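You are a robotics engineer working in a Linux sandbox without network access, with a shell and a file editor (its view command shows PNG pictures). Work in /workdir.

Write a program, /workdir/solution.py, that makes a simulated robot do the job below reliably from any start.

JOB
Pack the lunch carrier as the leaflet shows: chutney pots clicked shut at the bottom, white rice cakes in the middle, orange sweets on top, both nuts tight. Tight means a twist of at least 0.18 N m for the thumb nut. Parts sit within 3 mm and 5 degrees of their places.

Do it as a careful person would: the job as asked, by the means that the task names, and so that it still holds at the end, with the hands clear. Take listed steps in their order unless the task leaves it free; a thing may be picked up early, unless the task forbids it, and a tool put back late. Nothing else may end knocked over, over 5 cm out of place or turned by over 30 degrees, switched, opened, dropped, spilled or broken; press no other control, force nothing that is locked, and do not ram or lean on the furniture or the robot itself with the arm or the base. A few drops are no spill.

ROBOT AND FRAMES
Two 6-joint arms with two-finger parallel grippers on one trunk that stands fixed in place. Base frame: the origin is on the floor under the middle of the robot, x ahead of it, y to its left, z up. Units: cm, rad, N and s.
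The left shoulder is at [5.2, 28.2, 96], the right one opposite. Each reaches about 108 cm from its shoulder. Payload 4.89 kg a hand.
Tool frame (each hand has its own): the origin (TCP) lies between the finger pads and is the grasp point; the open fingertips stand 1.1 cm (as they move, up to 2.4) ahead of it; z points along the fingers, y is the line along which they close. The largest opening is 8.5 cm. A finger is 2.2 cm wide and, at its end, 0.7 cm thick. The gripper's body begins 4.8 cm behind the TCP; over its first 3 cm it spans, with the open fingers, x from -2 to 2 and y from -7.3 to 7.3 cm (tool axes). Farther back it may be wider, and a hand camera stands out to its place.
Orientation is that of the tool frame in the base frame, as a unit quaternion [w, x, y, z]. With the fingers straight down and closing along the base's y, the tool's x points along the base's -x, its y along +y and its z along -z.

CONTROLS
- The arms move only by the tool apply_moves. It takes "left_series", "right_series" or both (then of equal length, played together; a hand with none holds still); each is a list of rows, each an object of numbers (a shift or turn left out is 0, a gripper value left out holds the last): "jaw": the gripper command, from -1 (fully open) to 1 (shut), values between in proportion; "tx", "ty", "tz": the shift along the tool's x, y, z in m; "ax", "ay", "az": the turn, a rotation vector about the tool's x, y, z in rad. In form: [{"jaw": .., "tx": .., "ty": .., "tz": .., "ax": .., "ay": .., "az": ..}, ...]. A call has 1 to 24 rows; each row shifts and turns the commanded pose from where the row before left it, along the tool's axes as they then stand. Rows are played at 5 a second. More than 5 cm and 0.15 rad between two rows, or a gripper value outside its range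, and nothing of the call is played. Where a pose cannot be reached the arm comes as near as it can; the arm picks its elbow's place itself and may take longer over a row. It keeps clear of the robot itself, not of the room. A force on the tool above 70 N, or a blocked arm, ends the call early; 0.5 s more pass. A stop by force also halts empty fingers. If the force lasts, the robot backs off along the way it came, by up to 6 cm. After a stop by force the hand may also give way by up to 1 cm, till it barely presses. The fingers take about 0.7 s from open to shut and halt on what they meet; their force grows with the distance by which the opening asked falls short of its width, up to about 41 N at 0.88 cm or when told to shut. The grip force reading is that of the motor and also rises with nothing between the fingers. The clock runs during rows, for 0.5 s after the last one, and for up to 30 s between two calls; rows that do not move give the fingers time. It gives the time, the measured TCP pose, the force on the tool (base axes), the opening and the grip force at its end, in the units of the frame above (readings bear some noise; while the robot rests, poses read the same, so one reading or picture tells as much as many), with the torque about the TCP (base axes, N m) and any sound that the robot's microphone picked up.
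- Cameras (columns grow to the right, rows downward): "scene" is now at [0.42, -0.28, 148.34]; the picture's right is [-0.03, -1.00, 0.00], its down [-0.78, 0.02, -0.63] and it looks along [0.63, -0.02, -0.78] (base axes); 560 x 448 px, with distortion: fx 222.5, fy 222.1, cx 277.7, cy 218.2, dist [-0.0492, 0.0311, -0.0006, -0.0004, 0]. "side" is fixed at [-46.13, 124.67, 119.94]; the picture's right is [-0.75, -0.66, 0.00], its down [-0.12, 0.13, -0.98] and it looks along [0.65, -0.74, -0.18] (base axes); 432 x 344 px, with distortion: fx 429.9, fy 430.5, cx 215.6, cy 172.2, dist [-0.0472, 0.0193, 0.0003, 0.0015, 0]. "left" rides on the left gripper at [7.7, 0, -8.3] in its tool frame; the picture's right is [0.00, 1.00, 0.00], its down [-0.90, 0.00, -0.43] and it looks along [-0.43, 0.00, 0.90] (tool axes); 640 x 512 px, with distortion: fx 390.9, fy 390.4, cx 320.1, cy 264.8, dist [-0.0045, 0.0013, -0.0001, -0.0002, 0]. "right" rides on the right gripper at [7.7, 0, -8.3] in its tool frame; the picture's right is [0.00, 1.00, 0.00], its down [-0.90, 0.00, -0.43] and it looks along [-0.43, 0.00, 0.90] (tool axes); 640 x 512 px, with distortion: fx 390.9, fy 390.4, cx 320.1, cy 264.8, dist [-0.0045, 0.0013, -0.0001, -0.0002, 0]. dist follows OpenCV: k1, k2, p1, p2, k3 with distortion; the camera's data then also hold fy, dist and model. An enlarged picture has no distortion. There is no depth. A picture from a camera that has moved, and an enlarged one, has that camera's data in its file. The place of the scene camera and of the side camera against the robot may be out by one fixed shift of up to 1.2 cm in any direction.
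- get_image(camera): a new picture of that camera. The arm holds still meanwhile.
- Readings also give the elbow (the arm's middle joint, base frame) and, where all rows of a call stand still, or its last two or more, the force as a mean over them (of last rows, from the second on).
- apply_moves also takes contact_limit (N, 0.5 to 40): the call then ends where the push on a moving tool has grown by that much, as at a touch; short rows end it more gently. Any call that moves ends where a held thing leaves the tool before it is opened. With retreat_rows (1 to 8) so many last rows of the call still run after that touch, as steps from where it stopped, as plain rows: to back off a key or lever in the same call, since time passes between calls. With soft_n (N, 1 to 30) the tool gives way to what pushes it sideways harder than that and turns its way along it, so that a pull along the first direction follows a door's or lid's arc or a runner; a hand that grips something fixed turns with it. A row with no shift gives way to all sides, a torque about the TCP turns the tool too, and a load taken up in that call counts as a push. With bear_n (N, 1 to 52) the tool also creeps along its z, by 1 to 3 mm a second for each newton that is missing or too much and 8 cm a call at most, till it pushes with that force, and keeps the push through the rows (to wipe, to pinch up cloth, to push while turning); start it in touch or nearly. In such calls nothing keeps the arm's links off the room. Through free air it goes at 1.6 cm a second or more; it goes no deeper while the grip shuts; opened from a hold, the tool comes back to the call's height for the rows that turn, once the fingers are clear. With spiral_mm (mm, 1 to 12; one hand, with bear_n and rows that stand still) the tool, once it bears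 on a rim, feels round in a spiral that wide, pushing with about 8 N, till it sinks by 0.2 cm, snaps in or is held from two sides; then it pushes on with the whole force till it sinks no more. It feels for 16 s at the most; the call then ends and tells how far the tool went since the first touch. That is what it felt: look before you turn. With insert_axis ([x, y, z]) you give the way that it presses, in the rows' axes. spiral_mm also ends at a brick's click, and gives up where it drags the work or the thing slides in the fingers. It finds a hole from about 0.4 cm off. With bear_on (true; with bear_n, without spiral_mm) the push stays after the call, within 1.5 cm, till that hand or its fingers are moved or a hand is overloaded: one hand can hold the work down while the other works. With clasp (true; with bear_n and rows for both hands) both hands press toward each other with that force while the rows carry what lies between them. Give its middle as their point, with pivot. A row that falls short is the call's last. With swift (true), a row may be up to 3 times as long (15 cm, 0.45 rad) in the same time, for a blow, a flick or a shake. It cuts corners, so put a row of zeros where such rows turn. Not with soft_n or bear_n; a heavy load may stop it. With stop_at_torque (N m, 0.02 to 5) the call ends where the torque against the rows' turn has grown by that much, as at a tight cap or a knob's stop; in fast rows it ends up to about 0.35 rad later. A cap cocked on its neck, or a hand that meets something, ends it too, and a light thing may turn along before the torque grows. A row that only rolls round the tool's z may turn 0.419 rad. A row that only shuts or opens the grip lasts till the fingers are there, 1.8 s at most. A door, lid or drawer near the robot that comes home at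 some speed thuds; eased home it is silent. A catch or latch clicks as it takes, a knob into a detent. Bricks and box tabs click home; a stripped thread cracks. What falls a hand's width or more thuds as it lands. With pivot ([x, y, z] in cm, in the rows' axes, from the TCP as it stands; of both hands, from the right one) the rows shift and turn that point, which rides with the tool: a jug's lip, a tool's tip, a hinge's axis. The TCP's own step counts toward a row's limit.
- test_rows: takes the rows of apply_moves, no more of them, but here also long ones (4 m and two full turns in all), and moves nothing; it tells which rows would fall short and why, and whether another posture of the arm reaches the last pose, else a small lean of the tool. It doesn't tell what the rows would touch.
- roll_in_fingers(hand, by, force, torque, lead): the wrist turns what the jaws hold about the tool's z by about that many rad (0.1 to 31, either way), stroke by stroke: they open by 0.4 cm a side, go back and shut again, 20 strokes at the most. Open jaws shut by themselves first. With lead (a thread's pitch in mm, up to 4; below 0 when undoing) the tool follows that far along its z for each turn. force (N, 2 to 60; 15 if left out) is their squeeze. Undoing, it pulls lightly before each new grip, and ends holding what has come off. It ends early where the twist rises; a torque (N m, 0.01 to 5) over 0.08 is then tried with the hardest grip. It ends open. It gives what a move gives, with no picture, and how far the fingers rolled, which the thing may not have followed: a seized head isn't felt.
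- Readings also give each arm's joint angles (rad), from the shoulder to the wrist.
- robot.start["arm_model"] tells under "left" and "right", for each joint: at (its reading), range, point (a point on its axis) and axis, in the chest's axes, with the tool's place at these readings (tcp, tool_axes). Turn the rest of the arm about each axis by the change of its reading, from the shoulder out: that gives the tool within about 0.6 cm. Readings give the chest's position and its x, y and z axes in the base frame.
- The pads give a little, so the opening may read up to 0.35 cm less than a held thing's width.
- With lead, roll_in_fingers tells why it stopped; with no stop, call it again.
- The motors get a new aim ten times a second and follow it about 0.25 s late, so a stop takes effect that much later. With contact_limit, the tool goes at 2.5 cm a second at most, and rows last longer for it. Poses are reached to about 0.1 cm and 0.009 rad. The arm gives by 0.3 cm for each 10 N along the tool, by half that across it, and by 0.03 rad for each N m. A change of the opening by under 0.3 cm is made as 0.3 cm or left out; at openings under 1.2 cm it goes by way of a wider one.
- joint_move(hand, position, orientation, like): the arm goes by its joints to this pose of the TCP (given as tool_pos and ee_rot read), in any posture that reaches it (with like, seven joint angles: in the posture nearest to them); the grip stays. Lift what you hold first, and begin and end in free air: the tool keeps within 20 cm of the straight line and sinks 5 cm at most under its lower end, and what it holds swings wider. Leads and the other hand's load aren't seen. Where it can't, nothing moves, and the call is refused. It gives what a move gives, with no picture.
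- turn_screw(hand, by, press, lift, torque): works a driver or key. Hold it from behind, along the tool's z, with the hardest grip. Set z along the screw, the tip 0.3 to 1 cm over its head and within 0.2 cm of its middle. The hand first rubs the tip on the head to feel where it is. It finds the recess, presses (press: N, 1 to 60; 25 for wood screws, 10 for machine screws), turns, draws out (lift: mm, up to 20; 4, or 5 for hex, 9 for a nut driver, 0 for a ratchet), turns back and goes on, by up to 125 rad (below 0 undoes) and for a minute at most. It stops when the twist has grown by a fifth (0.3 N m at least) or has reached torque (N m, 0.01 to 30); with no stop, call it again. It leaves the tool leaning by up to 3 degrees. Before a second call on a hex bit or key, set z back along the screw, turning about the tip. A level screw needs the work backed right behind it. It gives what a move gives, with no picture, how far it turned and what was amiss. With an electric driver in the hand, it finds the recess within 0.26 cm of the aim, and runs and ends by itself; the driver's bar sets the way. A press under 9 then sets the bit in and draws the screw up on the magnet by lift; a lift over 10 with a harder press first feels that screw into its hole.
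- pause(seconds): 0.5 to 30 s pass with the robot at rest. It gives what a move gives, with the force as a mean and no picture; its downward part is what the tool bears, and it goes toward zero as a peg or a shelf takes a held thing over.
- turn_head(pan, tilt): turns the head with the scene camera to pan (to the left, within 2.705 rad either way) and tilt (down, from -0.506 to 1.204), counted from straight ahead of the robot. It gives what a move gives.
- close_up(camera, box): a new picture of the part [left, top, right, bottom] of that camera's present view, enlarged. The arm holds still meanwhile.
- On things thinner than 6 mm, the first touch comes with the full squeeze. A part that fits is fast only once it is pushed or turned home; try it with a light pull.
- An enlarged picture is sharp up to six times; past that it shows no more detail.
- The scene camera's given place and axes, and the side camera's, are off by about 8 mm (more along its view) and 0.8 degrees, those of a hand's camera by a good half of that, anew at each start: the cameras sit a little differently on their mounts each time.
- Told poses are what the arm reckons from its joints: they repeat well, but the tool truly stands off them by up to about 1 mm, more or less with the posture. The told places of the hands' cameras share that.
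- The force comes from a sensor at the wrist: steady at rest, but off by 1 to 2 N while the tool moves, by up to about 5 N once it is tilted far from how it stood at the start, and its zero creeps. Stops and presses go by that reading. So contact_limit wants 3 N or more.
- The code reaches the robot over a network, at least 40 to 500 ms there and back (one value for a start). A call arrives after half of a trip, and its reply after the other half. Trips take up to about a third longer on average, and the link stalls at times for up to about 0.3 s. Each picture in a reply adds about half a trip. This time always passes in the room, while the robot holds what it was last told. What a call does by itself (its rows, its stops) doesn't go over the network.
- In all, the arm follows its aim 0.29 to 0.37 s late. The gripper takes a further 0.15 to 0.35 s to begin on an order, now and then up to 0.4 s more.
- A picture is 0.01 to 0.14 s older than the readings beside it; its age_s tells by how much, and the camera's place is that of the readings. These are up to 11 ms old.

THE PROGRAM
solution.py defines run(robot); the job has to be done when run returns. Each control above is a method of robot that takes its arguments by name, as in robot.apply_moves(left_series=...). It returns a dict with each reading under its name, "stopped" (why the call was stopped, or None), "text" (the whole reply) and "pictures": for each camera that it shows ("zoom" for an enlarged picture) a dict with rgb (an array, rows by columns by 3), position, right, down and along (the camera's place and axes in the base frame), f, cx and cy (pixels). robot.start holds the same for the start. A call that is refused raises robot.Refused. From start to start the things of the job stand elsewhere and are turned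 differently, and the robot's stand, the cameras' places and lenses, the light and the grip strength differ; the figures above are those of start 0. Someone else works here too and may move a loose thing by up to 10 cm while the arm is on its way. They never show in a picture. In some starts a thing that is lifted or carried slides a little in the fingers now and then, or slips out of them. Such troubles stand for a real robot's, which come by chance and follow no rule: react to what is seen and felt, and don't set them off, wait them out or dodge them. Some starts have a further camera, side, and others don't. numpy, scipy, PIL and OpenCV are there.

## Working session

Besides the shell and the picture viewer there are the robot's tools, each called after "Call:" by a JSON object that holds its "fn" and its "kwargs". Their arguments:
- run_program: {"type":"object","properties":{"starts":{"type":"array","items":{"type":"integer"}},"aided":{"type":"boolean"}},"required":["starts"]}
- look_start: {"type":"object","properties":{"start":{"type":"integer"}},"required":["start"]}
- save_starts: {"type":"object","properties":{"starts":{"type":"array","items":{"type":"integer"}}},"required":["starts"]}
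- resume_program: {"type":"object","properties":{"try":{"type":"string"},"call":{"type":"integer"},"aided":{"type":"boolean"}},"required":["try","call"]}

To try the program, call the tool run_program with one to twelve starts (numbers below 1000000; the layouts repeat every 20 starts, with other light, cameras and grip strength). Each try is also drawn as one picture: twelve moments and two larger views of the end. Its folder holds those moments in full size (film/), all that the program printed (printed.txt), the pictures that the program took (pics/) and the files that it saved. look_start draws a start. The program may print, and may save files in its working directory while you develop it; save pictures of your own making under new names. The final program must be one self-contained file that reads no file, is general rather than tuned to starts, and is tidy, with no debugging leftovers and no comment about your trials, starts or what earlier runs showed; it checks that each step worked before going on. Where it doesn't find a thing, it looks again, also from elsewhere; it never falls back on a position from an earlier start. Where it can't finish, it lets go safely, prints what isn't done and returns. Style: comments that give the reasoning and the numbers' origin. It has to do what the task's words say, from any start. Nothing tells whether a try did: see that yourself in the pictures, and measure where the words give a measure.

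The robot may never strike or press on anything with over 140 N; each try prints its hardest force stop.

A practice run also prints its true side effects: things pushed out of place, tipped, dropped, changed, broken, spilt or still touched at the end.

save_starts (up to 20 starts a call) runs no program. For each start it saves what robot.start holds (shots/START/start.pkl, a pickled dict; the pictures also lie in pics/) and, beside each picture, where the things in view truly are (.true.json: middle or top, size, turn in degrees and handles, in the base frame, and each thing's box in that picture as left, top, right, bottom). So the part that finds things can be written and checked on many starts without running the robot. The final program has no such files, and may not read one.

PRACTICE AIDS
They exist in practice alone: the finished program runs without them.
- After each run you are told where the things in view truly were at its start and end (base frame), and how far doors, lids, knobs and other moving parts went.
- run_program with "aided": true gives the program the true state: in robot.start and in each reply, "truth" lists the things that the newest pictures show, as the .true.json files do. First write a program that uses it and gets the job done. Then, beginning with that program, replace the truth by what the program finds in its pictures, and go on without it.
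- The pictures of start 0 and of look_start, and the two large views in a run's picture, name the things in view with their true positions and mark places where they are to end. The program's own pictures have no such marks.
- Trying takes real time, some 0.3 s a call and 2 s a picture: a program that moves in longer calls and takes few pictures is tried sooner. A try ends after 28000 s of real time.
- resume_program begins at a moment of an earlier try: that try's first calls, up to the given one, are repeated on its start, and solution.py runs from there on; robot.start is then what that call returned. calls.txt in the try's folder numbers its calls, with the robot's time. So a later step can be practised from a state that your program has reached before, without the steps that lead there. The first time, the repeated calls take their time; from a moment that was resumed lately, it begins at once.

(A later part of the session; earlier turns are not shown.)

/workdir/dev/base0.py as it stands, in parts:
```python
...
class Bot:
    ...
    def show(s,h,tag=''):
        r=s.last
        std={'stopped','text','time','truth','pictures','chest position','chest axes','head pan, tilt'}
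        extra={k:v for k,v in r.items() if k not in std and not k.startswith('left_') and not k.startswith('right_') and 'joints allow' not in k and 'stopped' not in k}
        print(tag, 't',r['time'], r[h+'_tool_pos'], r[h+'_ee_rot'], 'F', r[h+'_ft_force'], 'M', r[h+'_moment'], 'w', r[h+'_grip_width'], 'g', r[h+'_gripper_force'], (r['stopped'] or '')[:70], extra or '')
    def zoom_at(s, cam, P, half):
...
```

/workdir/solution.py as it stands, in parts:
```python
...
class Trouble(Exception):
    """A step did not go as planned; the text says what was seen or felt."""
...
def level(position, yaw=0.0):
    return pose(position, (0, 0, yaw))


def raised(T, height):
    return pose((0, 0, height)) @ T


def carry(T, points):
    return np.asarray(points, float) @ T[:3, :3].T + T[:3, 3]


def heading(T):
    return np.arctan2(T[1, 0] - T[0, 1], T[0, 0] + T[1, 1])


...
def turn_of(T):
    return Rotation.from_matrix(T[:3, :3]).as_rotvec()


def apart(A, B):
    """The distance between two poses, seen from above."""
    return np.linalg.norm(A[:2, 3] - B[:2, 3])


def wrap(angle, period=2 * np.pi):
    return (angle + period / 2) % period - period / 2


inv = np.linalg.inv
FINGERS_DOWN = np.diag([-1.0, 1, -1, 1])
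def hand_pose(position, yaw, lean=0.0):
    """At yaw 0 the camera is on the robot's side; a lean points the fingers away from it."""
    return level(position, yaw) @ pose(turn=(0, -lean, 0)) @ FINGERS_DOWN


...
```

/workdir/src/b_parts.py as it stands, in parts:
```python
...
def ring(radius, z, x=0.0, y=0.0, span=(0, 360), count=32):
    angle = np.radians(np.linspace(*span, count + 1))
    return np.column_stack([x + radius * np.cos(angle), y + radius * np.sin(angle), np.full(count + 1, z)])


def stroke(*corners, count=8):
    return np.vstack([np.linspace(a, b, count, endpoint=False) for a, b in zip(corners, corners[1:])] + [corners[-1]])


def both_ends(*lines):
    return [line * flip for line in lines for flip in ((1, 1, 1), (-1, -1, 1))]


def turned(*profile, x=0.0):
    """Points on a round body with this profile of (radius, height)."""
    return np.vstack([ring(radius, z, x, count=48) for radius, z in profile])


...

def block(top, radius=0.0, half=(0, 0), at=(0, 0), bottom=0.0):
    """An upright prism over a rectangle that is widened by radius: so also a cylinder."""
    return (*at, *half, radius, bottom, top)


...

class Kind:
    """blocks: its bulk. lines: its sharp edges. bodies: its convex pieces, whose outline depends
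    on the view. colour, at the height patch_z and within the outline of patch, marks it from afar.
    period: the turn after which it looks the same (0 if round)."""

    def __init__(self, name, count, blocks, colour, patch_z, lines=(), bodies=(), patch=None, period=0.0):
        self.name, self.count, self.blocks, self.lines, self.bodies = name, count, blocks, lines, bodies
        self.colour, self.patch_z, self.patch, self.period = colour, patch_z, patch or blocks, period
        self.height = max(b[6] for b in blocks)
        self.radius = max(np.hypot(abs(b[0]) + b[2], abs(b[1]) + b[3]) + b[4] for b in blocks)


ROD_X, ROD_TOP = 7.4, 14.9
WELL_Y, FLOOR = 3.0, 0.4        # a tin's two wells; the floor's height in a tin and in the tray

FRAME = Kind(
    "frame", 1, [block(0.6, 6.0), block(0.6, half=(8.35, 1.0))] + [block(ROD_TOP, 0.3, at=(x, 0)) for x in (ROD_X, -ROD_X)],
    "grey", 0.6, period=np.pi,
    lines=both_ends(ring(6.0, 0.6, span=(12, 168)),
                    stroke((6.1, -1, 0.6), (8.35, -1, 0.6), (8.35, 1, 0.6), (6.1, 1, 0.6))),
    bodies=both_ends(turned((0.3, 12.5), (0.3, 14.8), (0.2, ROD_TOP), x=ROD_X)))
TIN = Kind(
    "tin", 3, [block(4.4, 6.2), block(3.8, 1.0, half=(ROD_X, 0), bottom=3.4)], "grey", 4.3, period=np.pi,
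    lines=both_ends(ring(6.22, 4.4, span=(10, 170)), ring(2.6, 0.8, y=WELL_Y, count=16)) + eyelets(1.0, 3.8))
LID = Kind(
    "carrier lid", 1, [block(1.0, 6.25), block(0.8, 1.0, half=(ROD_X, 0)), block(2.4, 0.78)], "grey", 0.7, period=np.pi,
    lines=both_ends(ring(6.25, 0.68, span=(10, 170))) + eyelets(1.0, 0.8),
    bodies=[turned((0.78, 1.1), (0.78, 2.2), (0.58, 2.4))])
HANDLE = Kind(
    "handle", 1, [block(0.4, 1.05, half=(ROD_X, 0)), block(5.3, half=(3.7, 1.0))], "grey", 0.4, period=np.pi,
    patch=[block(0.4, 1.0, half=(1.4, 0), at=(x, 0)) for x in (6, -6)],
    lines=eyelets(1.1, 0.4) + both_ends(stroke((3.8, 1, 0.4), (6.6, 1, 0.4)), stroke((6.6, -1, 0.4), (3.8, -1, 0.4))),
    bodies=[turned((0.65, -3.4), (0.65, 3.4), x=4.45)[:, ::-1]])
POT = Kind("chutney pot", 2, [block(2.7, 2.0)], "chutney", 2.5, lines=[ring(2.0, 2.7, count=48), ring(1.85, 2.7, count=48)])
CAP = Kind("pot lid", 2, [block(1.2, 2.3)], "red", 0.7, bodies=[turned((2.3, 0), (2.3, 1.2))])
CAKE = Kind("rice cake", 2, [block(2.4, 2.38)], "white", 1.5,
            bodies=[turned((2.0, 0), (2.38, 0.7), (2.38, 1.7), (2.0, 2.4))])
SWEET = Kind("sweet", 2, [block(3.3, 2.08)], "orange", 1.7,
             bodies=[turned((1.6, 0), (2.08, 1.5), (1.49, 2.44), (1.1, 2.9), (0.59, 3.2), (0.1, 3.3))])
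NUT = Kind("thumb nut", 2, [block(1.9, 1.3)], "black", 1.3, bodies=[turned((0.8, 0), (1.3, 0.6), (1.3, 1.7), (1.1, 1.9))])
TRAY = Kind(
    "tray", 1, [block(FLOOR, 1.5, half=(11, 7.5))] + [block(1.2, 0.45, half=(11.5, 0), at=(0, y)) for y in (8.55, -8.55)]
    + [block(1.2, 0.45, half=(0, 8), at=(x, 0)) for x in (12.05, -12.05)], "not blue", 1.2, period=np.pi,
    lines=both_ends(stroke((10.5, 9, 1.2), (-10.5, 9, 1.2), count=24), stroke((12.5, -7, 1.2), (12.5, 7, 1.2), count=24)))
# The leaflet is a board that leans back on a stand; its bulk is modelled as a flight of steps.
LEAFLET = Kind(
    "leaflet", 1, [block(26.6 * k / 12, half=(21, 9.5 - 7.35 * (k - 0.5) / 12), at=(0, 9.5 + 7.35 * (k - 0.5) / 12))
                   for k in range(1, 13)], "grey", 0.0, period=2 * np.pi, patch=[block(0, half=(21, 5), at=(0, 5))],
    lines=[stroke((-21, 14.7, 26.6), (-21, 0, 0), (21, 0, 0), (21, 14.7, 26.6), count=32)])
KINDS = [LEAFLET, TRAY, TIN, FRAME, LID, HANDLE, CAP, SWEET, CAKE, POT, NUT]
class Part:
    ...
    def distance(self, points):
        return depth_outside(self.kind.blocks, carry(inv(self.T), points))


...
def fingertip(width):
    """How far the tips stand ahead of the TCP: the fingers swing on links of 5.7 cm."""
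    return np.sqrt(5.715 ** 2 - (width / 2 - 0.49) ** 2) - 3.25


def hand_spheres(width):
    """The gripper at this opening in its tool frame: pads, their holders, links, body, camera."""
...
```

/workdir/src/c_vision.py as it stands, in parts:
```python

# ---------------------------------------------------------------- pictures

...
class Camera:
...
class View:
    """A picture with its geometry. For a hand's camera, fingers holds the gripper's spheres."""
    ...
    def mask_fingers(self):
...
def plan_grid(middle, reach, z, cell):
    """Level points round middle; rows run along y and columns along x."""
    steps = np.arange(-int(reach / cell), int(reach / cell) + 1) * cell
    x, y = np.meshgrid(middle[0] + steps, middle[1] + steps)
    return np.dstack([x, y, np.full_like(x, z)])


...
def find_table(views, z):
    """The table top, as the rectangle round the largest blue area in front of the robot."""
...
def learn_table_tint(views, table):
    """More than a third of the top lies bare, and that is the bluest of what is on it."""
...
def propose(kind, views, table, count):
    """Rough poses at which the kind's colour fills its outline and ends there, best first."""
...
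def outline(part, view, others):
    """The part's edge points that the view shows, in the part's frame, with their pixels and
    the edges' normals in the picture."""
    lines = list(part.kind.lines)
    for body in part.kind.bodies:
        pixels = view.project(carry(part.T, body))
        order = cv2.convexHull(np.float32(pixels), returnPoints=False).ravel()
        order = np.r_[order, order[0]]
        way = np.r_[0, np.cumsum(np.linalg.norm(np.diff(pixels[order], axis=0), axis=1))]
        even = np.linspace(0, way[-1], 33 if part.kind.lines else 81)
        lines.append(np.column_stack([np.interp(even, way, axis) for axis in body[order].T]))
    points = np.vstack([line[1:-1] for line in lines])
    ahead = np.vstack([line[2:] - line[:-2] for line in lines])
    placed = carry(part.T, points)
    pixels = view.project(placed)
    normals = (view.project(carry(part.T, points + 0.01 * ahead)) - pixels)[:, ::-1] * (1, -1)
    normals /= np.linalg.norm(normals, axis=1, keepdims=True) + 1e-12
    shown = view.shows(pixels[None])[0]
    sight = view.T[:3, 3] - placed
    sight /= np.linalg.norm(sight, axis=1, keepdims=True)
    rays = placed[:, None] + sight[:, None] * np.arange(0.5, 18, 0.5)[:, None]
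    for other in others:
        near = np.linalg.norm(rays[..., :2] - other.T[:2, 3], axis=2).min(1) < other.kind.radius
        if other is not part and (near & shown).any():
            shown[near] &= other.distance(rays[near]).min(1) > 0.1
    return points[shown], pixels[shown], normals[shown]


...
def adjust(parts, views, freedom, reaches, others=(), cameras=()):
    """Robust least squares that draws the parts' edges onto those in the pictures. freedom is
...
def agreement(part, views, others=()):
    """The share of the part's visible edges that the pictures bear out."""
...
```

```bash
cd /workdir && python3 - <<'E'
p='/workdir/src/b_parts.py'; s=open(p).read()
a=s.index("def block("); b=s.index("class Kind")
s=s[:a]+'''def block(top, radius=0.0, half=(0, 0), at=(0, 0), bottom=0.0, wall=np.inf):
    """An upright prism over a rectangle that is widened by radius (so also a cylinder);
    with a wall thickness it is hollow."""
    return (*at, *half, radius, bottom, top, wall)


def depth_outside(blocks, points):
    """Signed distance of points from the nearest of some blocks; flat points ignore height."""
    nearest = np.inf
    for x, y, half_x, half_y, radius, bottom, top, wall in blocks:
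        x, y = np.abs(points[..., 0] - x) - half_x, np.abs(points[..., 1] - y) - half_y
        depth = outside_corner(x, y) - radius
        depth = np.maximum(depth, -depth - wall)
        if points.shape[-1] == 3:
            depth = outside_corner(depth, np.maximum(points[..., 2] - top, bottom - points[..., 2]))
        nearest = np.minimum(nearest, depth)
    return nearest


def outside_corner(a, b):
    return np.where((a > 0) & (b > 0), np.sqrt(a * a + b * b), np.maximum(a, b))


'''+s[b:]
s=s.replace('''[block(4.4, 6.2), block(3.8, 1.0, half=(ROD_X, 0), bottom=3.4)], "grey", 4.3, period=np.pi,
''','''[block(4.4, 6.2, wall=0.3), block(FLOOR, 6.2)] + [block(3.8, 1.0, at=(x, 0), bottom=3.4) for x in RODS],
    "grey", 4.3, period=np.pi, patch=[block(0, 6.2), block(0, 1.0, half=(ROD_X, 0))],
''').replace("for x in (ROD_X, -ROD_X)]","for x in RODS]").replace("WELL_Y, FLOOR =","RODS = (ROD_X, -ROD_X)\nWELL_Y, FLOOR =")
s=s.replace("ring(1.85, 2.7","ring(1.83, 2.7").replace("turned((2.3, 0), (2.3, 1.2))","turned((2.28, 0.05), (2.31, 1.12))")
s=s.replace("bodies=[turned((2.0, 0), (2.38, 0.7), (2.38, 1.7), (2.0, 2.4))])","lines=[ring(2.02, 2.06, count=16)], bodies=[turned((2.39, 1.45), (2.02, 2.06), (0.5, 2.4))])")
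s=s.replace("bodies=[turned((1.6, 0), (2.08, 1.5), (1.49, 2.44), (1.1, 2.9), (0.59, 3.2), (0.1, 3.3))])","bodies=[turned(*[(1.74 * np.cos(a), 1.56 + 1.74 * np.sin(a)) for a in np.linspace(-0.08, 1.4, 12)])])")
s=s.replace("turned((0.8, 0), (1.3, 0.6), (1.3, 1.7), (1.1, 1.9))","turned((0.8, 0), (1.27, 0.6), (1.27, 1.68), (1.12, 1.9))")
a=s.index("TRAY = Kind("); b=s.index("KINDS =")
s=s[:a]+'''TRAY = Kind(
    "tray", 1, [block(FLOOR, 1.5, half=(11, 7.5)), block(1.2, 1.5, half=(11, 7.5), wall=1.0)], "not blue", 1.0, period=np.pi,
    lines=both_ends(stroke((10.5, 9, 1), (-10.5, 9, 1), count=24), stroke((12.5, -7, 1), (12.5, 7, 1), count=24)))
# The leaflet is a board that leans back on a stand; its bulk is modelled as a flight of steps.
LEAFLET = Kind(
    "leaflet", 1, [block(3 * k + 2, half=(21, 9.5 - 0.83 * k), at=(0, 9.5 + 0.83 * k)) for k in range(10)],
    "grey", 0.5, period=2 * np.pi, patch=[block(0, half=(21, 5), at=(0, 5))],
    lines=[stroke((-21, 15.1, 27), (-21, 0, 0.55), (21, 0, 0.55), (21, 15.1, 27), count=32)])
'''+s[b:]
s=s.replace("33 if","33 if")
open(p,'w').write(s)
p='/workdir/src/c_vision.py'; s=open(p).read()
s=s.replace("33 if part.kind.lines else 81","33 if part.kind.period else 81")
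open(p,'w').write(s)
E
cat > src/d_arm.py <<'E'


# ---------------------------------------------------------------- one arm

OPEN = 8.5
# Link lengths, from the arm model: TCP to wrist, wrist link, the wrist's sideways offset
# from the plane of the arm, upper arm and forearm.
TO_WRIST, WRIST_LINK, WRIST_OFFSET, UPPER_ARM, FOREARM = 24.2, 10.0, 13.4, 42.5, 39.2


class Arm:
    """Turns goals in the base frame into rows. Rows count from the commanded pose, not from
    the measured one, so that is kept track of here, as aim."""

    def __init__(self, robot, side):
        self.robot, self.side, self.reply = robot, side, robot.start
        self.base = np.add(robot.start["arm_model"][side]["point"][0], robot.start["chest position"])
        self.aim = self.pose
        self.camera = Camera()
        self.held, self.held_at = None, None    # the part in the fingers and its pose in the tool frame
        self.heard = ""

    def read(self, name):
        return self.reply[f"{self.side}_{name}"]

    @property
    def pose(self):
        w, x, y, z = self.read("ee_rot")
        return pose(self.read("tool_pos"), Rotation.from_quat([x, y, z, w]).as_rotvec())

    @property
    def width(self):
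        return self.read("grip_width")

    def bearing(self, T):
        """The direction, seen from above, in which the arm points for these tool poses."""
        x, y, _ = np.moveaxis(T[..., :3, 3] - TO_WRIST * T[..., :3, 2] - self.base, -1, 0)
        return np.arctan2(y, x) + np.sign(self.base[1]) * np.arcsin(np.minimum(WRIST_OFFSET / np.hypot(x, y), 1))

    def posture(self, T, tool_spheres):
        """For many tool poses: whether each is in reach, the last joint's angle, and the spheres
        of the hand, the wrist and the forearm's outer half."""
        bearing = self.bearing(T)
        ahead = np.column_stack([np.cos(bearing), np.sin(bearing), 0 * bearing])
        left = np.cross((0, 0, 1), ahead)
        link = np.cross(T[:, :3, 2], left)
        link /= np.linalg.norm(link, axis=1, keepdims=True)
        wrist = T[:, :3, 3] - TO_WRIST * T[:, :3, 2]
        knee = wrist - WRIST_LINK * link
        end = knee + np.sign(self.base[1]) * WRIST_OFFSET * left
        out, up = ((end - self.base) * ahead).sum(1), end[:, 2] - self.base[2]
        stretch = np.hypot(out, up)
        slope = np.arctan2(up, out) - np.arccos(np.clip(
            (stretch ** 2 + FOREARM ** 2 - UPPER_ARM ** 2) / (2 * stretch * FOREARM), -1, 1))
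        forearm = np.cos(slope)[:, None] * ahead + np.outer(np.sin(slope), (0, 0, 1))
        roll = np.arctan2((link * T[:, :3, 1]).sum(1), -(link * T[:, :3, 0]).sum(1))
        links = [np.linspace(a, b, 4, axis=1) for a, b in
                 ((wrist + 2 * link, knee), (knee + 0.15 * (knee - end), end), (end, end - 20 * forearm))]
        middles = np.concatenate([tool_spheres[:, :3] @ T[:, :3, :3].transpose(0, 2, 1) + T[:, None, :3, 3], *links], 1)
        # A little is kept in hand of the arm's full stretch and of the last joint's 3.05 rad.
        within = (stretch < UPPER_ARM + FOREARM - 1.0) & (stretch > 30) & (np.abs(roll) < 2.9)
        return within, roll, middles, np.r_[tool_spheres[:, 3], np.full(12, 4.6)]

    def line(self, A, B, step=4.0):
        """Poses from A to B, no further apart than a row may be. The hand turns the way round
        that keeps the last joint off its end stop."""
        ends = []
        for T in (A, B):
            yaw = self.bearing(T) + wrap(heading(T @ FINGERS_DOWN) - self.bearing(T))
            ends.append(np.r_[T[:3, 3], yaw, turn_of(level((0, 0, 0), -yaw) @ T @ FINGERS_DOWN)])
        change = ends[1] - ends[0]
        count = int(max(np.linalg.norm(change[:3]) / step, np.linalg.norm(change[3:]) / 0.135)) + 1
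        return [level(q[:3], q[3]) @ pose(turn=q[4:]) @ FINGERS_DOWN for q in np.linspace(*ends, count + 1)[1:]]

    def take_reply(self, reply):
        self.reply = reply
        self.heard += str(reply.get("heard", ""))
        if self.held:
            self.held.T = self.pose @ self.held_at
        return reply["stopped"] or ("out of reach" if "out of reach" in reply["text"] else None)

    def play(self, rows, **options):
        return self.take_reply(self.robot.apply_moves(**{f"{self.side}_series": rows}, **options))

    def move(self, *goals, step=4.0, feel=None):
        """Straight lines through the goals. With feel it ends at a push of that many newtons,
        and tells whether it did; any other stop is trouble."""
        path = [self.aim]
        for goal in goals:
            path += self.line(path[-1], goal, step)
        path.append(path[-1])   # a still row lets the arm catch up before a picture or reading
        rows = [dict(zip(("tx", "ty", "tz", "ax", "ay", "az"), map(float, np.r_[T[:3, 3] / 100, turn_of(T)])))
                for T in (inv(A) @ B for A, B in zip(path, path[1:]))]
        for first in range(0, len(rows), 24):
            chunk = rows[first:first + 24]
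            stopped = self.play(chunk, **({"contact_limit": feel} if feel and len(chunk) > 1 else {}))
            if stopped and "as much as was asked" in stopped:
                # The aim stays on the line, as far along as the tool got.
                way = path[-1][:3, 3] - path[0][:3, 3]
                self.aim = min(path, key=lambda T: np.linalg.norm(T[:3, 3] - self.pose[:3, 3]))
                self.aim = pose(way * ((self.pose - self.aim)[:3, 3] @ way) / (way @ way + 1e-9)) @ self.aim
                return True
            if stopped:
                self.aim = self.pose
                raise Trouble(f"{self.side} arm: {stopped}")
        self.aim = path[-1]
        return False

    def settle(self, goal, point=(0, 0, 0)):
        """Brings a point of the tool frame to where goal has it, making up for the millimetre
        by which the arm stops short of its aim."""
        self.move(goal, step=1.0)
        for _ in range(2):
            short = carry(goal, point) - carry(self.pose, point)
            if np.linalg.norm(short[:2]) > 0.035:
                self.move(pose(np.clip(0.8 * short, -0.3, 0.3)) @ self.aim)

    def sink(self, depth, feel, step=0.5):
        return self.move(raised(self.aim, -depth), step=step, feel=feel)

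    def jaws(self, width):
        self.play([{"jaw": float(1 - 2 * width / OPEN)}])

    def look(self):
        fingers = hand_spheres(self.width)
        fingers[:, :3] = carry(self.pose, fingers[:, :3])
        return View(self.robot.get_image(camera=self.side)["pictures"][self.side], self.camera, fingers)
E
cat > src/e_plan.py <<'E'


# ---------------------------------------------------------------- grasps and clear paths

class Grip:
    """Openings of the jaws: wide on the way down, asked to hold, the part's width, and loose to
    let go inside the carrier. tip is the fingertips' height above the part's underside."""

    def __init__(self, wide, asked, width, loose, tip, y=0.0, yaws=(0.0, np.pi)):
        self.wide, self.asked, self.width, self.loose = wide, asked, width, loose
        self.tip, self.y, self.yaws = tip, y, yaws

    def tool(self, yaw, lean):
        """The tool's pose in the part's frame. A leaning finger (2.2 wide) dips one corner, so
        it is raised by that much and grips nearer to that corner."""
        aside = np.clip(2 * lean, -0.6, 0.6)
        height = self.tip + (1.1 - abs(aside)) * np.sin(abs(lean))
        return hand_pose((0, self.y, height), yaw, lean) @ pose((-aside, 0, -fingertip(self.width)))


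ROUND = np.radians(np.arange(0, 360, 10))
GRIPS = {
    TIN: Grip(2.5, 0.0, 0.43, 1.6, 2.1, y=6.05),        # by the wall, half way between the eyelets
    LID: Grip(3.5, 0.0, 1.55, 3.0, 1.25, yaws=ROUND),   # by the knob
    HANDLE: Grip(3.0, 0.0, 1.3, 2.6, 3.3),              # by the bar
    POT: Grip(5.4, 3.7, 4.0, 4.7, 1.0, yaws=[0]),
    CAP: Grip(5.8, 4.3, 4.6, 5.3, 0.3, yaws=[0]),
    NUT: Grip(4.0, 2.0, 2.6, 3.4, 0.9, yaws=[0]),
    # Food dents from 7 N on: these openings press it with 4 N at most.
    CAKE: Grip(6.0, 4.45, 4.5, 5.4, 0.55, yaws=[0]),
    SWEET: Grip(5.2, 3.9, 4.05, 4.8, 0.7, yaws=[0]),
}


def alike(kind, T):
    """The poses in which a part of this kind looks the same as at T."""
    return [T @ level((0, 0, 0), yaw) for yaw in (np.arange(0, 6, kind.period) if kind.period else ROUND)]


def load_spheres(kind, T):
    """The underside of a carried part as spheres."""
    grid = plan_grid((0, 0), kind.radius, 0.8, 1.0)
    points = carry(T, grid[depth_outside(kind.blocks, grid[..., :2]) < -0.2])
    return np.column_stack([points, np.full(len(points), 0.9)])


def gaps(middles, radii, obstacles, within=3.0):
    """For each obstacle and each set of spheres, the room between them, counted up to within."""
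    room = np.full((len(obstacles), *middles.shape[:2]), within)
    for gap, obstacle in zip(room, obstacles):
        off = np.abs(middles - obstacle.T[:3, 3]) - radii[:, None] - within
        near = (np.maximum(off[..., 0], off[..., 1]) < obstacle.kind.radius) & (off[..., 2] < obstacle.kind.height)
        gap[near] = obstacle.distance(middles[near]) - np.broadcast_to(radii, near.shape)[near]
    return np.minimum(room.min(2), within)


def awkwardness(arm, poses, width, obstacles, margin=0.1):
    """A cost for each tool pose that grows as things come close; infinite if it cannot be taken."""
    within, roll, middles, radii = arm.posture(poses, hand_spheres(width))
    cost = np.full(len(poses), np.inf)
    room = gaps(middles[within], radii, obstacles)
    cost[within] = np.where(room > margin, 0.5 / np.maximum(room, margin) - 0.5 / 3, np.inf).sum(0)
    return cost + 0.03 * roll ** 2


def plan_transfer(arms, part, goals, obstacles, leans):
    """The least awkward way to take the part to one of the goals: (cost, arm, the part's pose,
    the tool's pose in the part's frame, goal). Nothing on the table overhangs, so a hand that
    has room at a grasp also has room straight above it."""
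    grip, starts = GRIPS[part.kind], alike(part.kind, part.T)
    others = [other for other in obstacles if other is not part]
    best = (np.inf, None, None, None, None)
    for lean, arm in itertools.product(sorted(leans, key=abs), arms):
        price = 4 * abs(lean)
        if price > best[0]:
            break
        grasps = np.array([grip.tool(yaw, lean) for yaw in grip.yaws])
        costs = []
        for places, width in ((starts, grip.wide), (goals, grip.loose)):
            poses = (np.array(places)[:, None] @ grasps).reshape(-1, 4, 4)
            cost = awkwardness(arm, poses, width, others)
            cost[~arm.posture(raised(poses, 6 if places is starts else 12), np.zeros((0, 4)))[0]] = np.inf
            costs.append(cost.reshape(len(places), len(grasps)))
        total = price + costs[0].min(0) + costs[1].min(0)
        k = total.argmin()
        if total[k] < best[0]:
            best = (total[k], arm, starts[costs[0][:, k].argmin()], grasps[k], goals[costs[1][:, k].argmin()])
    return best


def plan_path(arm, goal, width, obstacles, hub):
    """Waypoints for the shortest way up, across and down that keeps clear; where there is none,
    the hand goes by way of the hub, a place in free air where it can turn."""
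    spheres = hand_spheres(width)
    if arm.held:
        spheres = np.vstack([spheres, load_spheres(arm.held.kind, arm.held_at)])
    obstacles = [other for other in obstacles if other is not arm.held]

    def clear(poses, margin):
        within, _, middles, radii = arm.posture(np.array(poses), spheres)
        return within & (gaps(middles, radii, obstacles, margin).min(0) >= margin)

    for margin, by_hub in itertools.product((1.5, 0.25), (False, True)):
        ends = [[raised(T, up) for up in (0, 2, 4, 6, 9, 12, 16, 20, 25)] for T in (arm.aim, goal)]
        ends = [list(itertools.compress(poses, clear(poses, margin))) for poses in ends]
        for first, last in sorted(itertools.product(*ends), key=lambda pair: pair[0][2, 3] + pair[1][2, 3]):
            way = [first, *(pose(hub - T[:3, 3]) @ T for T in (first, last) if by_hub), last]
            if clear([T for A, B in zip(way, way[1:]) for T in arm.line(A, B, 1.5)], margin).all():
                return way + [goal]
    raise Trouble(f"no clear way for the {arm.side} arm")
E
cat > src/f_job.py <<'E'


# ---------------------------------------------------------------- the workplace

FLAT = np.array([0.3, 0.3, 0, 0, 0, 0.05])      # how far a standing thing may be from where it is thought
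SEEN = 0.5                                      # agreement above which a thing counts as seen


def flat(kind):
    return FLAT * (1, 1, 1, 1, 1, kind.period > 0)


def viewpoint(target, yaw, lean, distance):
    """The tool pose at which the hand's camera has the target in its middle."""
    return hand_pose(target, yaw, lean) @ pose(-np.array([7.7, 0, -8.3]) - distance * np.array([-0.43, 0, 0.9]))


class Bench:
    """What stands where, and the two arms that move among it."""

    def __init__(self, robot):
        self.robot = robot
        self.arms = [Arm(robot, "left"), Arm(robot, "right")]
        self.table, self.walls = None, []
        self.parts = []     # all that has been found
        self.stack = []     # the frame and what has been put on it, in order
        self.busy = None    # the arm that is over the table; the other one is parked

    def all(self, kind):
        return [part for part in self.parts if part.kind is kind]

    def loose(self, kind):
        return [part for part in self.all(kind) if part not in self.stack]

    @property
    def top(self):
        return [part for part in self.stack if part.kind in (FRAME, TIN, LID)][-1]

    @property
    def obstacles(self):
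        return [self.table, *self.walls, *self.parts]

    def air(self, height):
        """The space just over the table, as a thing to keep out of."""
        return Part(Kind("air", 1, [block(height, half=self.table.kind.blocks[0][2:4])], None, 0), self.table.T)

    def set_table(self, table):
        """A wall and a counter stand a finger's width behind the table's two far edges."""
        self.table, self.walls = table, []
        half = np.array(table.kind.blocks[0][2:4])
        for outward in np.diag(-np.sign(inv(table.T)[:2, 3])):
            slab = block(200, half=100 - 80 * np.abs(outward), at=outward * (half + 21))
            self.walls.append(Part(Kind("wall", 1, [slab], None, 0), table.T))

    # ---- moving about

    def go(self, arm, goal, height=3.5):
        """Takes the hand to goal, crossing no lower than height, above the low things on the table."""
        if self.busy not in (None, arm):
            self.park(self.busy)
        self.busy = arm
        hub = self.table.T[:3, 3] + (-22, 0.2 * arm.base[1], 32)
        way = plan_path(arm, goal, arm.width, self.obstacles + [self.air(height)], hub)
        arm.move(*way, step=3.0 if arm.held else 4.5)

    def rest(self, arm):
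        return hand_pose(self.table.T[:3, 3] + (-38, 1.05 * arm.base[1], 36), 0)

    def park(self, arm):
        self.go(arm, self.rest(arm))
        self.busy = None

    def view(self, arm, target, distance, yaw, lean, height=3.5):
        """A picture of target from the clear pose nearest to this yaw and lean, or None."""
        choices = np.array(list(itertools.product(np.radians(np.arange(-180, 180, 15)), np.radians((-25, -12, 0, 12, 25)))))
        poses = np.array([viewpoint(target, *choice, distance) for choice in choices])
        cost = awkwardness(arm, poses, arm.width, self.obstacles + [self.air(height)], margin=2.0)
        cost += wrap(choices[:, 0] - yaw) ** 2 + 10 * (choices[:, 1] - lean) ** 2
        if np.isinf(cost.min()):
            return None
        self.go(arm, poses[cost.argmin()], height)
        return arm.look()

    # ---- finding things

    def overview(self, arm, yaw):
        """Pictures of the table's middle and of its quarters on this arm's side, from above
        everything that stands on it."""
        arm.jaws(OPEN)
        half = np.array(self.table.kind.blocks[0][2:4])
        targets = [carry(self.table.T, (*(half * share), 0)) for share in
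                   ((0, 0), (0.5, 0.5), (0.5, -0.5), (-0.5, -0.5), (-0.5, 0.5))]
        views = [self.view(arm, target, 47, yaw, -0.3, LEAFLET.height - 2) for target in sorted(targets, key=lambda p: -p[0])
                 if (target - self.table.T[:3, 3])[1] * np.sign(arm.base[1]) > -10]
        return [view for view in views if view]

    def calibrate(self, arm):
        """Finds how the hand's camera truly sits, and the table's height, from the tins seen from
        all round. Threading the rods needs about a millimetre; the told mount is out by up to ten."""
        views = self.overview(arm, 0.0)
        arm.camera.table_tint = learn_table_tint(views, self.table)
        tins = [Part(TIN, T) for _, T in propose(TIN, views, self.table, TIN.count)]
        freedom = (1, 1, 2, 0, 0, 0.2)
        adjust(tins, views, freedom, (12, 9, 6, 4, 3, 2), cameras=[arm.camera])
        tins = [tin for tin in tins if agreement(tin, views) > SEEN]
        if not tins:
            raise Trouble("no tin in sight")
        nearest = min(tins, key=lambda tin: tin.T[0, 3])
        ahead = arm.bearing(nearest.T)
        for yaw, lean in ((-2.1, 0), (-1.0, 0.2), (0, -0.44), (1.0, 0), (2.1, 0)):
            views.append(self.view(arm, carry(nearest.T, (0, 0, 4)), 29, ahead + yaw, lean, ROD_TOP + 1))
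        views = [view for view in views if view]
        for reaches in ((12, 9, 6, 4), (3, 2, 1.5, 1.5)):
            adjust(tins, views, freedom, reaches, cameras=[arm.camera])
            for view in views:
                view.mask_fingers()
        if agreement(nearest, views) < 0.65:
            raise Trouble(f"the pictures of the {arm.side} camera do not agree")
        return views, np.mean([tin.T[2, 3] for tin in tins])

    def prepare(self):
        # The usual 75 cm of a table serve until its height has been measured.
        self.set_table(find_table([View(self.robot.start["pictures"]["scene"], Camera())], 75.0))
        for arm in self.arms:
            arm.move(raised(arm.aim, max(0, self.rest(arm)[2, 3] - 4 - arm.aim[2, 3])), self.rest(arm))
        (left, left_z), (right, right_z) = (self.calibrate(arm) for arm in self.arms)
        self.set_table(find_table(left + right, (left_z + right_z) / 2))
        self.take_stock(left + right)

    def stand(self, kind, T):
        """The pose T, at the height of what lies under it: the tray's floor or the table."""
        on_tray = kind in GRIPS and any(depth_outside(TRAY.blocks, carry(inv(tray.T), T[:3, 3])[:2]) < 0 for tray in self.all(TRAY))
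        return level((*T[:2, 3], self.table.T[2, 3] + FLOOR * on_tray), heading(T))

    def take_stock(self, views):
        """Finds the carrier and then all loose things afresh."""
        if self.stack:
            self.find_carrier(views)
        self.parts = list(self.stack)
        for kind in KINDS:
            wanted = kind.count - len(self.all(kind))
            rated = []
            for score, T in propose(kind, views, self.table, kind.count + 3) if wanted else ():
                part = Part(kind, self.stand(kind, T))
                rated.append((locate(part, views, flat(kind), self.parts), score, part))
            for agreed, score, part in sorted(rated, key=lambda r: -r[0] - r[1]):
                if agreed > SEEN and agreed + score > 1 and len(self.all(kind)) < kind.count:
                    self.parts.append(part)
        self.stack = self.stack or self.all(FRAME)

    def find_carrier(self, views):
        top = self.top
        shelf = Part(self.table.kind, raised(self.table.T, top.T[2, 3] - self.table.T[2, 3]))
        places = [top.T] + [T for _, T in propose(top.kind, views, shelf, 5)]
        for T in places:
            # A moved carrier is taken to have turned by less than a quarter turn.
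            found = Part(top.kind, level(T[:3, 3], heading(top.T) + wrap(heading(T) - heading(top.T), np.pi)))
            if locate(found, views, FLAT) > SEEN:
                self.shift_carrier(found.T @ inv(top.T))
                return
        raise Trouble("the carrier is not in sight")

    def shift_carrier(self, shift):
        for part in self.stack:
            part.T = shift @ part.T

    def follow_carrier(self, views):
        """Brings the carrier's pose up to date from close pictures: all of it by its top part,
        then the frame by itself, as the eyelets have a millimetre of play on the rods."""
        top = Part(self.top.kind, self.top.T)
        if locate(top, views, FLAT / 2, [part for part in self.parts if part is not self.top]) < SEEN:
            raise Trouble("the carrier is not where it was")
        self.shift_carrier(top.T @ inv(self.top.T))
        locate(self.stack[0], views, FLAT / 6, self.parts)

    def survey(self, yaw):
        self.take_stock([view for arm in self.arms for view in self.overview(arm, yaw)])


# ---------------------------------------------------------------- the job

LEANS = np.radians((0, 10, -10, 20, -20, 30, -30, 40, -40, 50, -50))
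IN_HAND = {TIN: (0.2, 0.1, 0.25, 0.02, 0.04, 0.02), LID: (0.2, 0.2, 0.2, 0.03, 0.03, 0.03),
           HANDLE: (0.25, 0.08, 0.25, 0.02, 0.04, 0.01)}
TIER = 4.1      # the tins nest by 0.3


class Packer(Bench):

    def pick(self, arm, part, grasp):
        grip = GRIPS[part.kind]
        above = max(part.kind.height + 2, 5.5) - grip.tip
        arm.jaws(grip.wide)
        self.go(arm, raised(part.T @ grasp, above))
        expected = part.T
        if locate(part, [arm.look()], flat(part.kind), self.parts) < SEEN or apart(part.T, expected) > 0.6:
            raise Trouble(f"the {part.kind.name} is not where it was")
        arm.settle(raised(part.T @ grasp, above))
        if arm.sink(above, feel=5):
            raise Trouble(f"the fingers met something on the way to the {part.kind.name}")
        arm.jaws(grip.asked)
        if abs(arm.width - grip.width) > 0.2:
            raise Trouble(f"the fingers missed the {part.kind.name}")
        arm.held, arm.held_at = part, inv(arm.pose) @ part.T
        arm.move(raised(arm.aim, 2), step=0.7)
        self.check_hold(arm)

    def check_hold(self, arm):
        """Measures how the part sits in the fingers now; gives the picture."""
        part, view = arm.held, arm.look()
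        if locate(part, [view], IN_HAND.get(part.kind, (0.2, 0.06, 0.2, 0, 0, 0)), self.parts) < SEEN:
            raise Trouble(f"the {part.kind.name} has slipped")
        arm.held_at = inv(arm.pose) @ part.T
        return view

    def let_go(self, arm, rise):
        part, arm.held = arm.held, None
        arm.jaws(GRIPS[part.kind].loose)
        arm.move(raised(arm.aim, rise), step=1.5)

    def free_spots(self, part):
        """Poses on the near side of the table with the most room all round."""
        grid = plan_grid(self.table.T[:2, 3], self.table.kind.radius, self.table.T[2, 3], 3.0).reshape(-1, 3)
        grid = grid[(grid[:, 0] < self.table.T[0, 3] - 5) & (self.table.distance(grid) < 0.01)]
        spots = np.array([level(p, yaw) for p in grid for yaw in np.arange(0, part.kind.period + 0.01, np.pi / 8)])
        rim = load_spheres(part.kind, np.eye(4))[::2, :3]
        points = rim @ spots[:, :3, :3].transpose(0, 2, 1) + spots[:, None, :3, 3]
        room = [-2 * depth_outside(self.table.kind.blocks, carry(inv(self.table.T), points)[..., :2])]
        room += [depth_outside(other.kind.blocks, carry(inv(other.T), points)[..., :2]) - 5 * (other.kind in (FRAME, LEAFLET))
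                 for other in self.parts if other is not part]
        room = np.min(room, axis=(0, 2))
        return [T for k in np.argsort(-room)[:4] if room[k] > 2.5 for T in alike(part.kind, spots[k])]

    def set_aside(self, part):
        """Takes a part from where the hand can only reach it leaning, or soon not at all, to a free spot."""
        cost, arm, start, grasp, goal = plan_transfer(self.arms, part, self.free_spots(part), self.obstacles, LEANS)
        if np.isinf(cost):
            raise Trouble(f"no way to reach the {part.kind.name}")
        part.T = start
        self.pick(arm, part, grasp)
        self.go(arm, raised(goal @ inv(arm.held_at), 5.5))
        self.check_hold(arm)
        self.lower(arm, goal, 5.5)
        self.let_go(arm, 6)
        part.T = goal

    def lower(self, arm, goal, height):
        """Sets the held part down by feel. The arm stops late, so the last stretch is slow."""
        part = arm.held
        arm.settle(raised(goal @ inv(arm.held_at), height), arm.held_at[:3, 3])
        if not arm.sink(height - 0.4, feel=4):
            arm.sink(0.55, feel=3, step=0.08)
        if part.T[2, 3] - goal[2, 3] > 0.25:
            raise Trouble(f"the {part.kind.name} does not go down")

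    def fetch(self, kind, seat):
        """Picks up the handiest loose part of this kind in a grasp that suits the seat."""
        for _ in range(2):
            plans = [(plan_transfer(self.arms, part, alike(kind, seat), self.obstacles, LEANS[:1 if kind is NUT else 5]), part)
                     for part in self.loose(kind)]
            if not plans:
                raise Trouble(f"no {kind.name} in sight")
            (cost, arm, start, grasp, goal), part = min(plans, key=lambda plan: plan[0][0])
            if cost < np.inf:
                part.T = start
                self.pick(arm, part, grasp)
                return arm, part, goal
            self.set_aside(part)
        raise Trouble(f"no way to bring the {kind.name}")

    def put(self, kind, base, offset):
        """Puts a part of this kind at offset from base, a part of the carrier."""
        arm, part, goal = self.fetch(kind, base.T @ level(offset))
        seat = inv(base.T) @ goal
        rods = self.stack[0].T[2, 3] + ROD_TOP - goal[2, 3]
        if base.kind is FRAME:
            heights = rods + 2.5, rods + 0.7 - (3.4 if kind is TIN else 0)
        else:
            heights = self.top.T[2, 3] + TIN.height + 2 - goal[2, 3], (1.6 if kind is CAP else 1.0)
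        self.go(arm, raised(goal @ inv(arm.held_at), heights[0]))
        self.follow_carrier([self.check_hold(arm)])
        arm.move(raised(base.T @ seat @ inv(arm.held_at), heights[0]))
        if arm.sink(heights[0] - heights[1], feel=4):
            raise Trouble(f"the {kind.name} met something over its place")
        self.follow_carrier([self.check_hold(arm)])
        if kind is NUT:
            self.screw_on(arm, base.T @ seat, heights[1])
        else:
            self.lower(arm, base.T @ seat, heights[1])
            self.let_go(arm, 7)
        part.T = base.T @ seat
        self.stack.append(part)
        arm.jaws(OPEN)
        view = arm.look()
        self.follow_carrier([view])
        if locate(part, [view], flat(kind), self.parts) < SEEN or apart(part.T, base.T @ seat) > 0.22:
            print("OFF", kind.name, (inv(base.T @ seat) @ part.T)[:3, 3])
        if kind is CAP:
            self.press_shut(arm, part)
        return part

    def press_shut(self, arm, cap):
        arm.jaws(0)
        arm.heard = ""
        on_top = hand_pose(carry(cap.T, (0, 0, CAP.height + fingertip(0))), heading(arm.aim @ FINGERS_DOWN))
        arm.move(raised(on_top, 3))
        arm.sink(2.5, feel=4)
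        arm.sink(2.3, feel=30, step=0.1)
        print("heard", arm.heard, arm.read("ft_force"), arm.pose[2, 3] - on_top[2, 3])
        arm.move(raised(on_top, 7), step=1.5)

    def screw_on(self, arm, goal, height):
        self.lower(arm, raised(goal, 0.6), height - 0.6)
        arm.held = None
        for _ in range(2):
            stopped = arm.take_reply(self.robot.roll_in_fingers(hand=arm.side, by=25, force=15, torque=0.25, lead=1.0))
            print("roll", stopped, arm.reply.get("fingers rolled"), arm.pose[:3, 3], arm.read("ft_force"))
            if stopped:
                break
        arm.aim = arm.pose
        arm.move(raised(arm.aim, 7), step=1.5)

    def pack(self):
        self.prepare()
        frame = self.stack[0]
        self.set_aside(self.loose(HANDLE)[0])
        for tier, filling in enumerate((POT, CAKE, SWEET)):
            tin = self.put(TIN, frame, (0, 0, 0.6 + TIER * tier))
            items = [self.put(filling, tin, (0, y, FLOOR)) for y in (WELL_Y, -WELL_Y)]
            for pot in items if filling is POT else ():
                self.put(CAP, pot, (0, 0, 1.9))
        self.put(LID, frame, (0, 0, 12.8))
        self.put(HANDLE, frame, (0, 0, 13.6))
        for x in RODS:
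            self.put(NUT, frame, (x, 0, 14.0))
        self.park(self.busy)


def run(robot):
    Packer(robot).pack()
E
cat > dev/log.py <<'E'


# ======== development logging (not part of the final program)
import pickle as _pk, time as _time, traceback as _tb
np.set_printoptions(precision=2, suppress=True, linewidth=200)
_N={'frame':'carrier frame','tin':'lunch tin','handle':'carrier handle','sweet':'sweet ball'}
_S=dict(truth=None,n=0,t=0,fits=[],f=None)
def _log(*a):
    print('%4d %6.1f'%(_S['n'],_S['t']),*a,file=_S['f'],flush=True)
class _Spy:
    def __init__(s,r): s._r=r; s.start=r.start; s.Refused=r.Refused
    def __getattr__(s,name):
        def call(**k):
            r=getattr(s._r,name)(**k); _S['n']+=1; _S['t']=r.get('time',_S['t'])
            if r.get('pictures'):
                _S['truth']=r.get('truth')
                for c,p in r['pictures'].items(): p['n']='%03d_%s'%(_S['n'],c); p['truth']=r.get('truth')
            h='left' if 'left_series' in k or k.get('hand')=='left' else 'right'
            rows=k.get(h+'_series',[{}])
            if h+'_tool_pos' in r and (r['stopped'] or r.get('heard') or 'jaw' in rows[0] or 'contact_limit' in k or name!='apply_moves' or 'bear_n' in k or 'stop_at_torque' in k):
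                _log('    ',name[:5],h[0],{a:b for a,b in k.items() if 'series' not in a and a!='hand'} or '',r[h+'_tool_pos'],'F',r[h+'_ft_force'],'Mz',r[h+'_moment'][2],'w',r[h+'_grip_width'],'g',r[h+'_gripper_force'],r.get('heard') or '',(r['stopped'] or '').split(': ')[-1][:50])
            return r
        return call
_vi=View.__init__
def _vinit(s,picture,*a,**k):
    _vi(s,picture,*a,**k); s.n=picture.get('n'); s.truth=picture.get('truth')
View.__init__=_vinit
def _err(part,truth):
    T=[t for t in truth or [] if t['name']==_N.get(part.kind.name,part.kind.name)]
    if not T: return ''
    c=carry(part.T,(0,0,part.kind.height/2)); t=min(T,key=lambda t:np.linalg.norm(t['centre']-c))
    return 'err %s tilt %s'%(c-t['centre'],t['tilt'])+(' yaw %.1f'%np.degrees(wrap(heading(part.T)-np.radians(t['yaw']),np.pi)) if part.kind.period else '')
_loc=locate
def locate(part,views,freedom,others=(),**k):
    T0=part.T; q=_loc(part,views,freedom,others,**k); d=inv(T0)@part.T
    _S['fits'].append(dict(kind=part.kind.name,T0=T0,T=part.T,q=q,freedom=freedom,by=_tb.extract_stack()[-2].name,views=[(v.n,v.camera.mount,v.camera.table_tint,np.float32(v.fingers),v.truth) for v in views],others=[(o.kind.name,o.T) for o in others if o is not part]))
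    if len(views)<4: _log('  fit',_tb.extract_stack()[-2].name,part.kind.name,'q %.2f'%q,'moved',d[:3,3],np.degrees(turn_of(d)).round(1),_err(part,views[-1].truth))
    return q
_pt=plan_transfer
def plan_transfer(arms,part,*a,**k):
    t=_time.time(); r=_pt(arms,part,*a,**k)
    _log('  plan',part.kind.name,part.T[:2,3],'cost %.2f'%r[0],*([r[1].side,'lean %.0f'%np.degrees(np.arcsin(-r[3][2,0])),'yaw %.0f -> %.0f'%tuple(np.degrees(heading(T@r[3]@FINGERS_DOWN)) for T in(r[2],r[4])),r[4][:3,3]] if r[1] else []),'%.1fs'%(_time.time()-t))
    return r
def _wrap(cls,name,after=None):
    f=getattr(cls,name)
    def g(s,*a,**k):
        _log(name.upper(),*[getattr(x,'name',None) or x.kind.name for x in a if isinstance(x,(Kind,Part))])
        try: r=f(s,*a,**k)
        except Trouble as e: _log('!! TROUBLE in',name,e); raise
        if after: after(s,r,*a)
        return r
    setattr(cls,name,g)
for _n in('put','set_aside','survey','recover','prepare','turn_up'):
    if hasattr(Packer,_n): _wrap(Packer,_n)
_wrap(Bench,'calibrate',lambda s,r,a,*_:_log('  mount',a.camera.mount[:3,3],'z',r[1]))
_wrap(Bench,'take_stock',lambda s,r,*a:_log('  found',len(s.parts),*['%s%s'%(p.kind.name,p.T[:3,3].round(1)) for p in s.parts if p not in s.stack[1:]]))
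_run=run
def run(robot):
    _S['f']=open('log.txt','w'); t=_time.time()
    try: _run(_Spy(robot))
    except Trouble as e: print('TROUBLE',e)
    finally:
        _pk.dump(_S['fits'],open('fits.pkl','wb')); _log('real %.0f s'%(_time.time()-t))
E
cat > dev/build.sh <<'E'
#!/bin/bash
cd /workdir; cat src/*.py > solution.py
if [ "$1" != final ]; then cat dev/log.py >> solution.py; [ -n "$1" ] && cat "$1" >> solution.py; fi
python3 -c "import solution"
E
chmod +x dev/build.sh; dev/build.sh
```

```text
(no output)
```

Call:
{"fn": "run_program", "kwargs": {"starts": [0], "aided": true}}

```text
start 0: the program crashed; ended at 74 s after 41 calls; force stops 0; side effects: none; picture: runs/015_start0/film.png
truly, at the start (base frame, cm): carrier frame middle [72.5, -3.2, 81.5], turned -44.0 degrees; lunch tin middle [58.4, -14.7, 76.2], turned 44.0 degrees; lunch tin middle [45.0, -0.1, 76.2], turned -42.0 degrees; lunch tin middle [58.4, 11.1, 76.2], turned -41.0 degrees; carrier lid middle [96.8, -18.9, 75.2], turned -46.0 degrees; carrier handle middle [78.7, 4.2, 76.6], turned -43.0 degrees; chutney pot middle [75.0, -27.2, 75.7], turned -43.0 degrees; rice cake middle [77.8, -32.8, 75.6], turned 138.0 degrees; sweet ball middle [79.2, -43.6, 75.6], turned 32.0 degrees; chutney pot middle [77.4, -21.5, 75.7], turned 138.0 degrees; rice cake middle [83.2, -26.8, 75.6], turned 138.0 degrees; sweet ball middle [90.2, -32.8, 76.0], turned -122.0 degrees; pot lid middle [83.3, -13.0, 74.6], turned 128.0 degrees; thumb nut middle [66.0, 26.7, 74.9], turned -93.0 degrees; pot lid middle [88.9, -7.6, 74.6], turned 161.0 degrees; thumb nut middle [65.8, 18.8, 74.9], turned 71.0 degrees
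truly, at the end (base frame, cm): carrier frame middle [72.5, -3.2, 81.5], turned -44.0 degrees; lunch tin middle [58.4, -14.7, 76.2], turned 44.0 degrees; lunch tin middle [45.0, -0.1, 76.2], turned -42.0 degrees; lunch tin middle [58.4, 11.1, 76.2], turned -41.0 degrees; carrier lid middle [96.8, -18.9, 75.2], turned -46.0 degrees; carrier handle middle [78.7, 4.2, 76.6], turned -43.0 degrees; chutney pot middle [75.0, -27.2, 75.7], turned -43.0 degrees; rice cake middle [77.8, -32.8, 75.6], turned 138.0 degrees; sweet ball middle [79.2, -43.6, 75.6], turned 32.0 degrees; chutney pot middle [77.4, -21.5, 75.7], turned 138.0 degrees; rice cake middle [83.2, -26.8, 75.6], turned 138.0 degrees; sweet ball middle [90.2, -32.8, 76.0], turned -122.0 degrees; pot lid middle [83.3, -13.0, 74.6], turned 128.0 degrees; thumb nut middle [66.0, 26.7, 74.9], turned -93.0 degrees; pot lid middle [88.9, -7.6, 74.6], turned 161.0 degrees; thumb nut middle [65.8, 18.8, 74.9], turned 71.0 degrees
Traceback (most recent call last):
  File "solution.py", line 1105, in run
    try: _run(_Spy(robot))
         ~~~~^^^^^^^^^^^^^
  File "solution.py", line 1045, in run
    Packer(robot).pack()
    ~~~~~~~~~~~~~~~~~~^^
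  File "solution.py", line 1031, in pack
    self.set_aside(self.loose(HANDLE)[0])
    ~~~~~~~~~~~~~~^^^^^^^^^^^^^^^^^^^^^^^
  File "solution.py", line 1093, in g
    try: r=f(s,*a,**k)
           ~^^^^^^^^^^
  File "solution.py", line 941, in set_aside
    cost, arm, start, grasp, goal = plan_transfer(self.arms, part, self.free_spots(part), self.obstacles, LEANS)
                                    ~~~~~~~~~~~~~^^^^^^^^^^^^^^^^^^^^^^^^^^^^^^^^^^^^^^^^^^^^^^^^^^^^^^^^^^^^^^^
  File "solution.py", line 1086, in plan_transfer
    t=_time.time(); r=_pt(arms,part,*a,**k)
                      ~~~^^^^^^^^^^^^^^^^^^
  File "solution.py", line 675, in plan_transfer
    poses = (np.array(places)[:, None] @ grasps).reshape(-1, 4, 4)
             ~~~~~~~~~~~~~~~~~~~~~~~~~~^~~~~~~~
ValueError: matmul: Input operand 1 has a mismatch in its core dimension 0, with gufunc signature (n?,k),(k,m?)->(n?,m?) (size 4 is different from 1)
```

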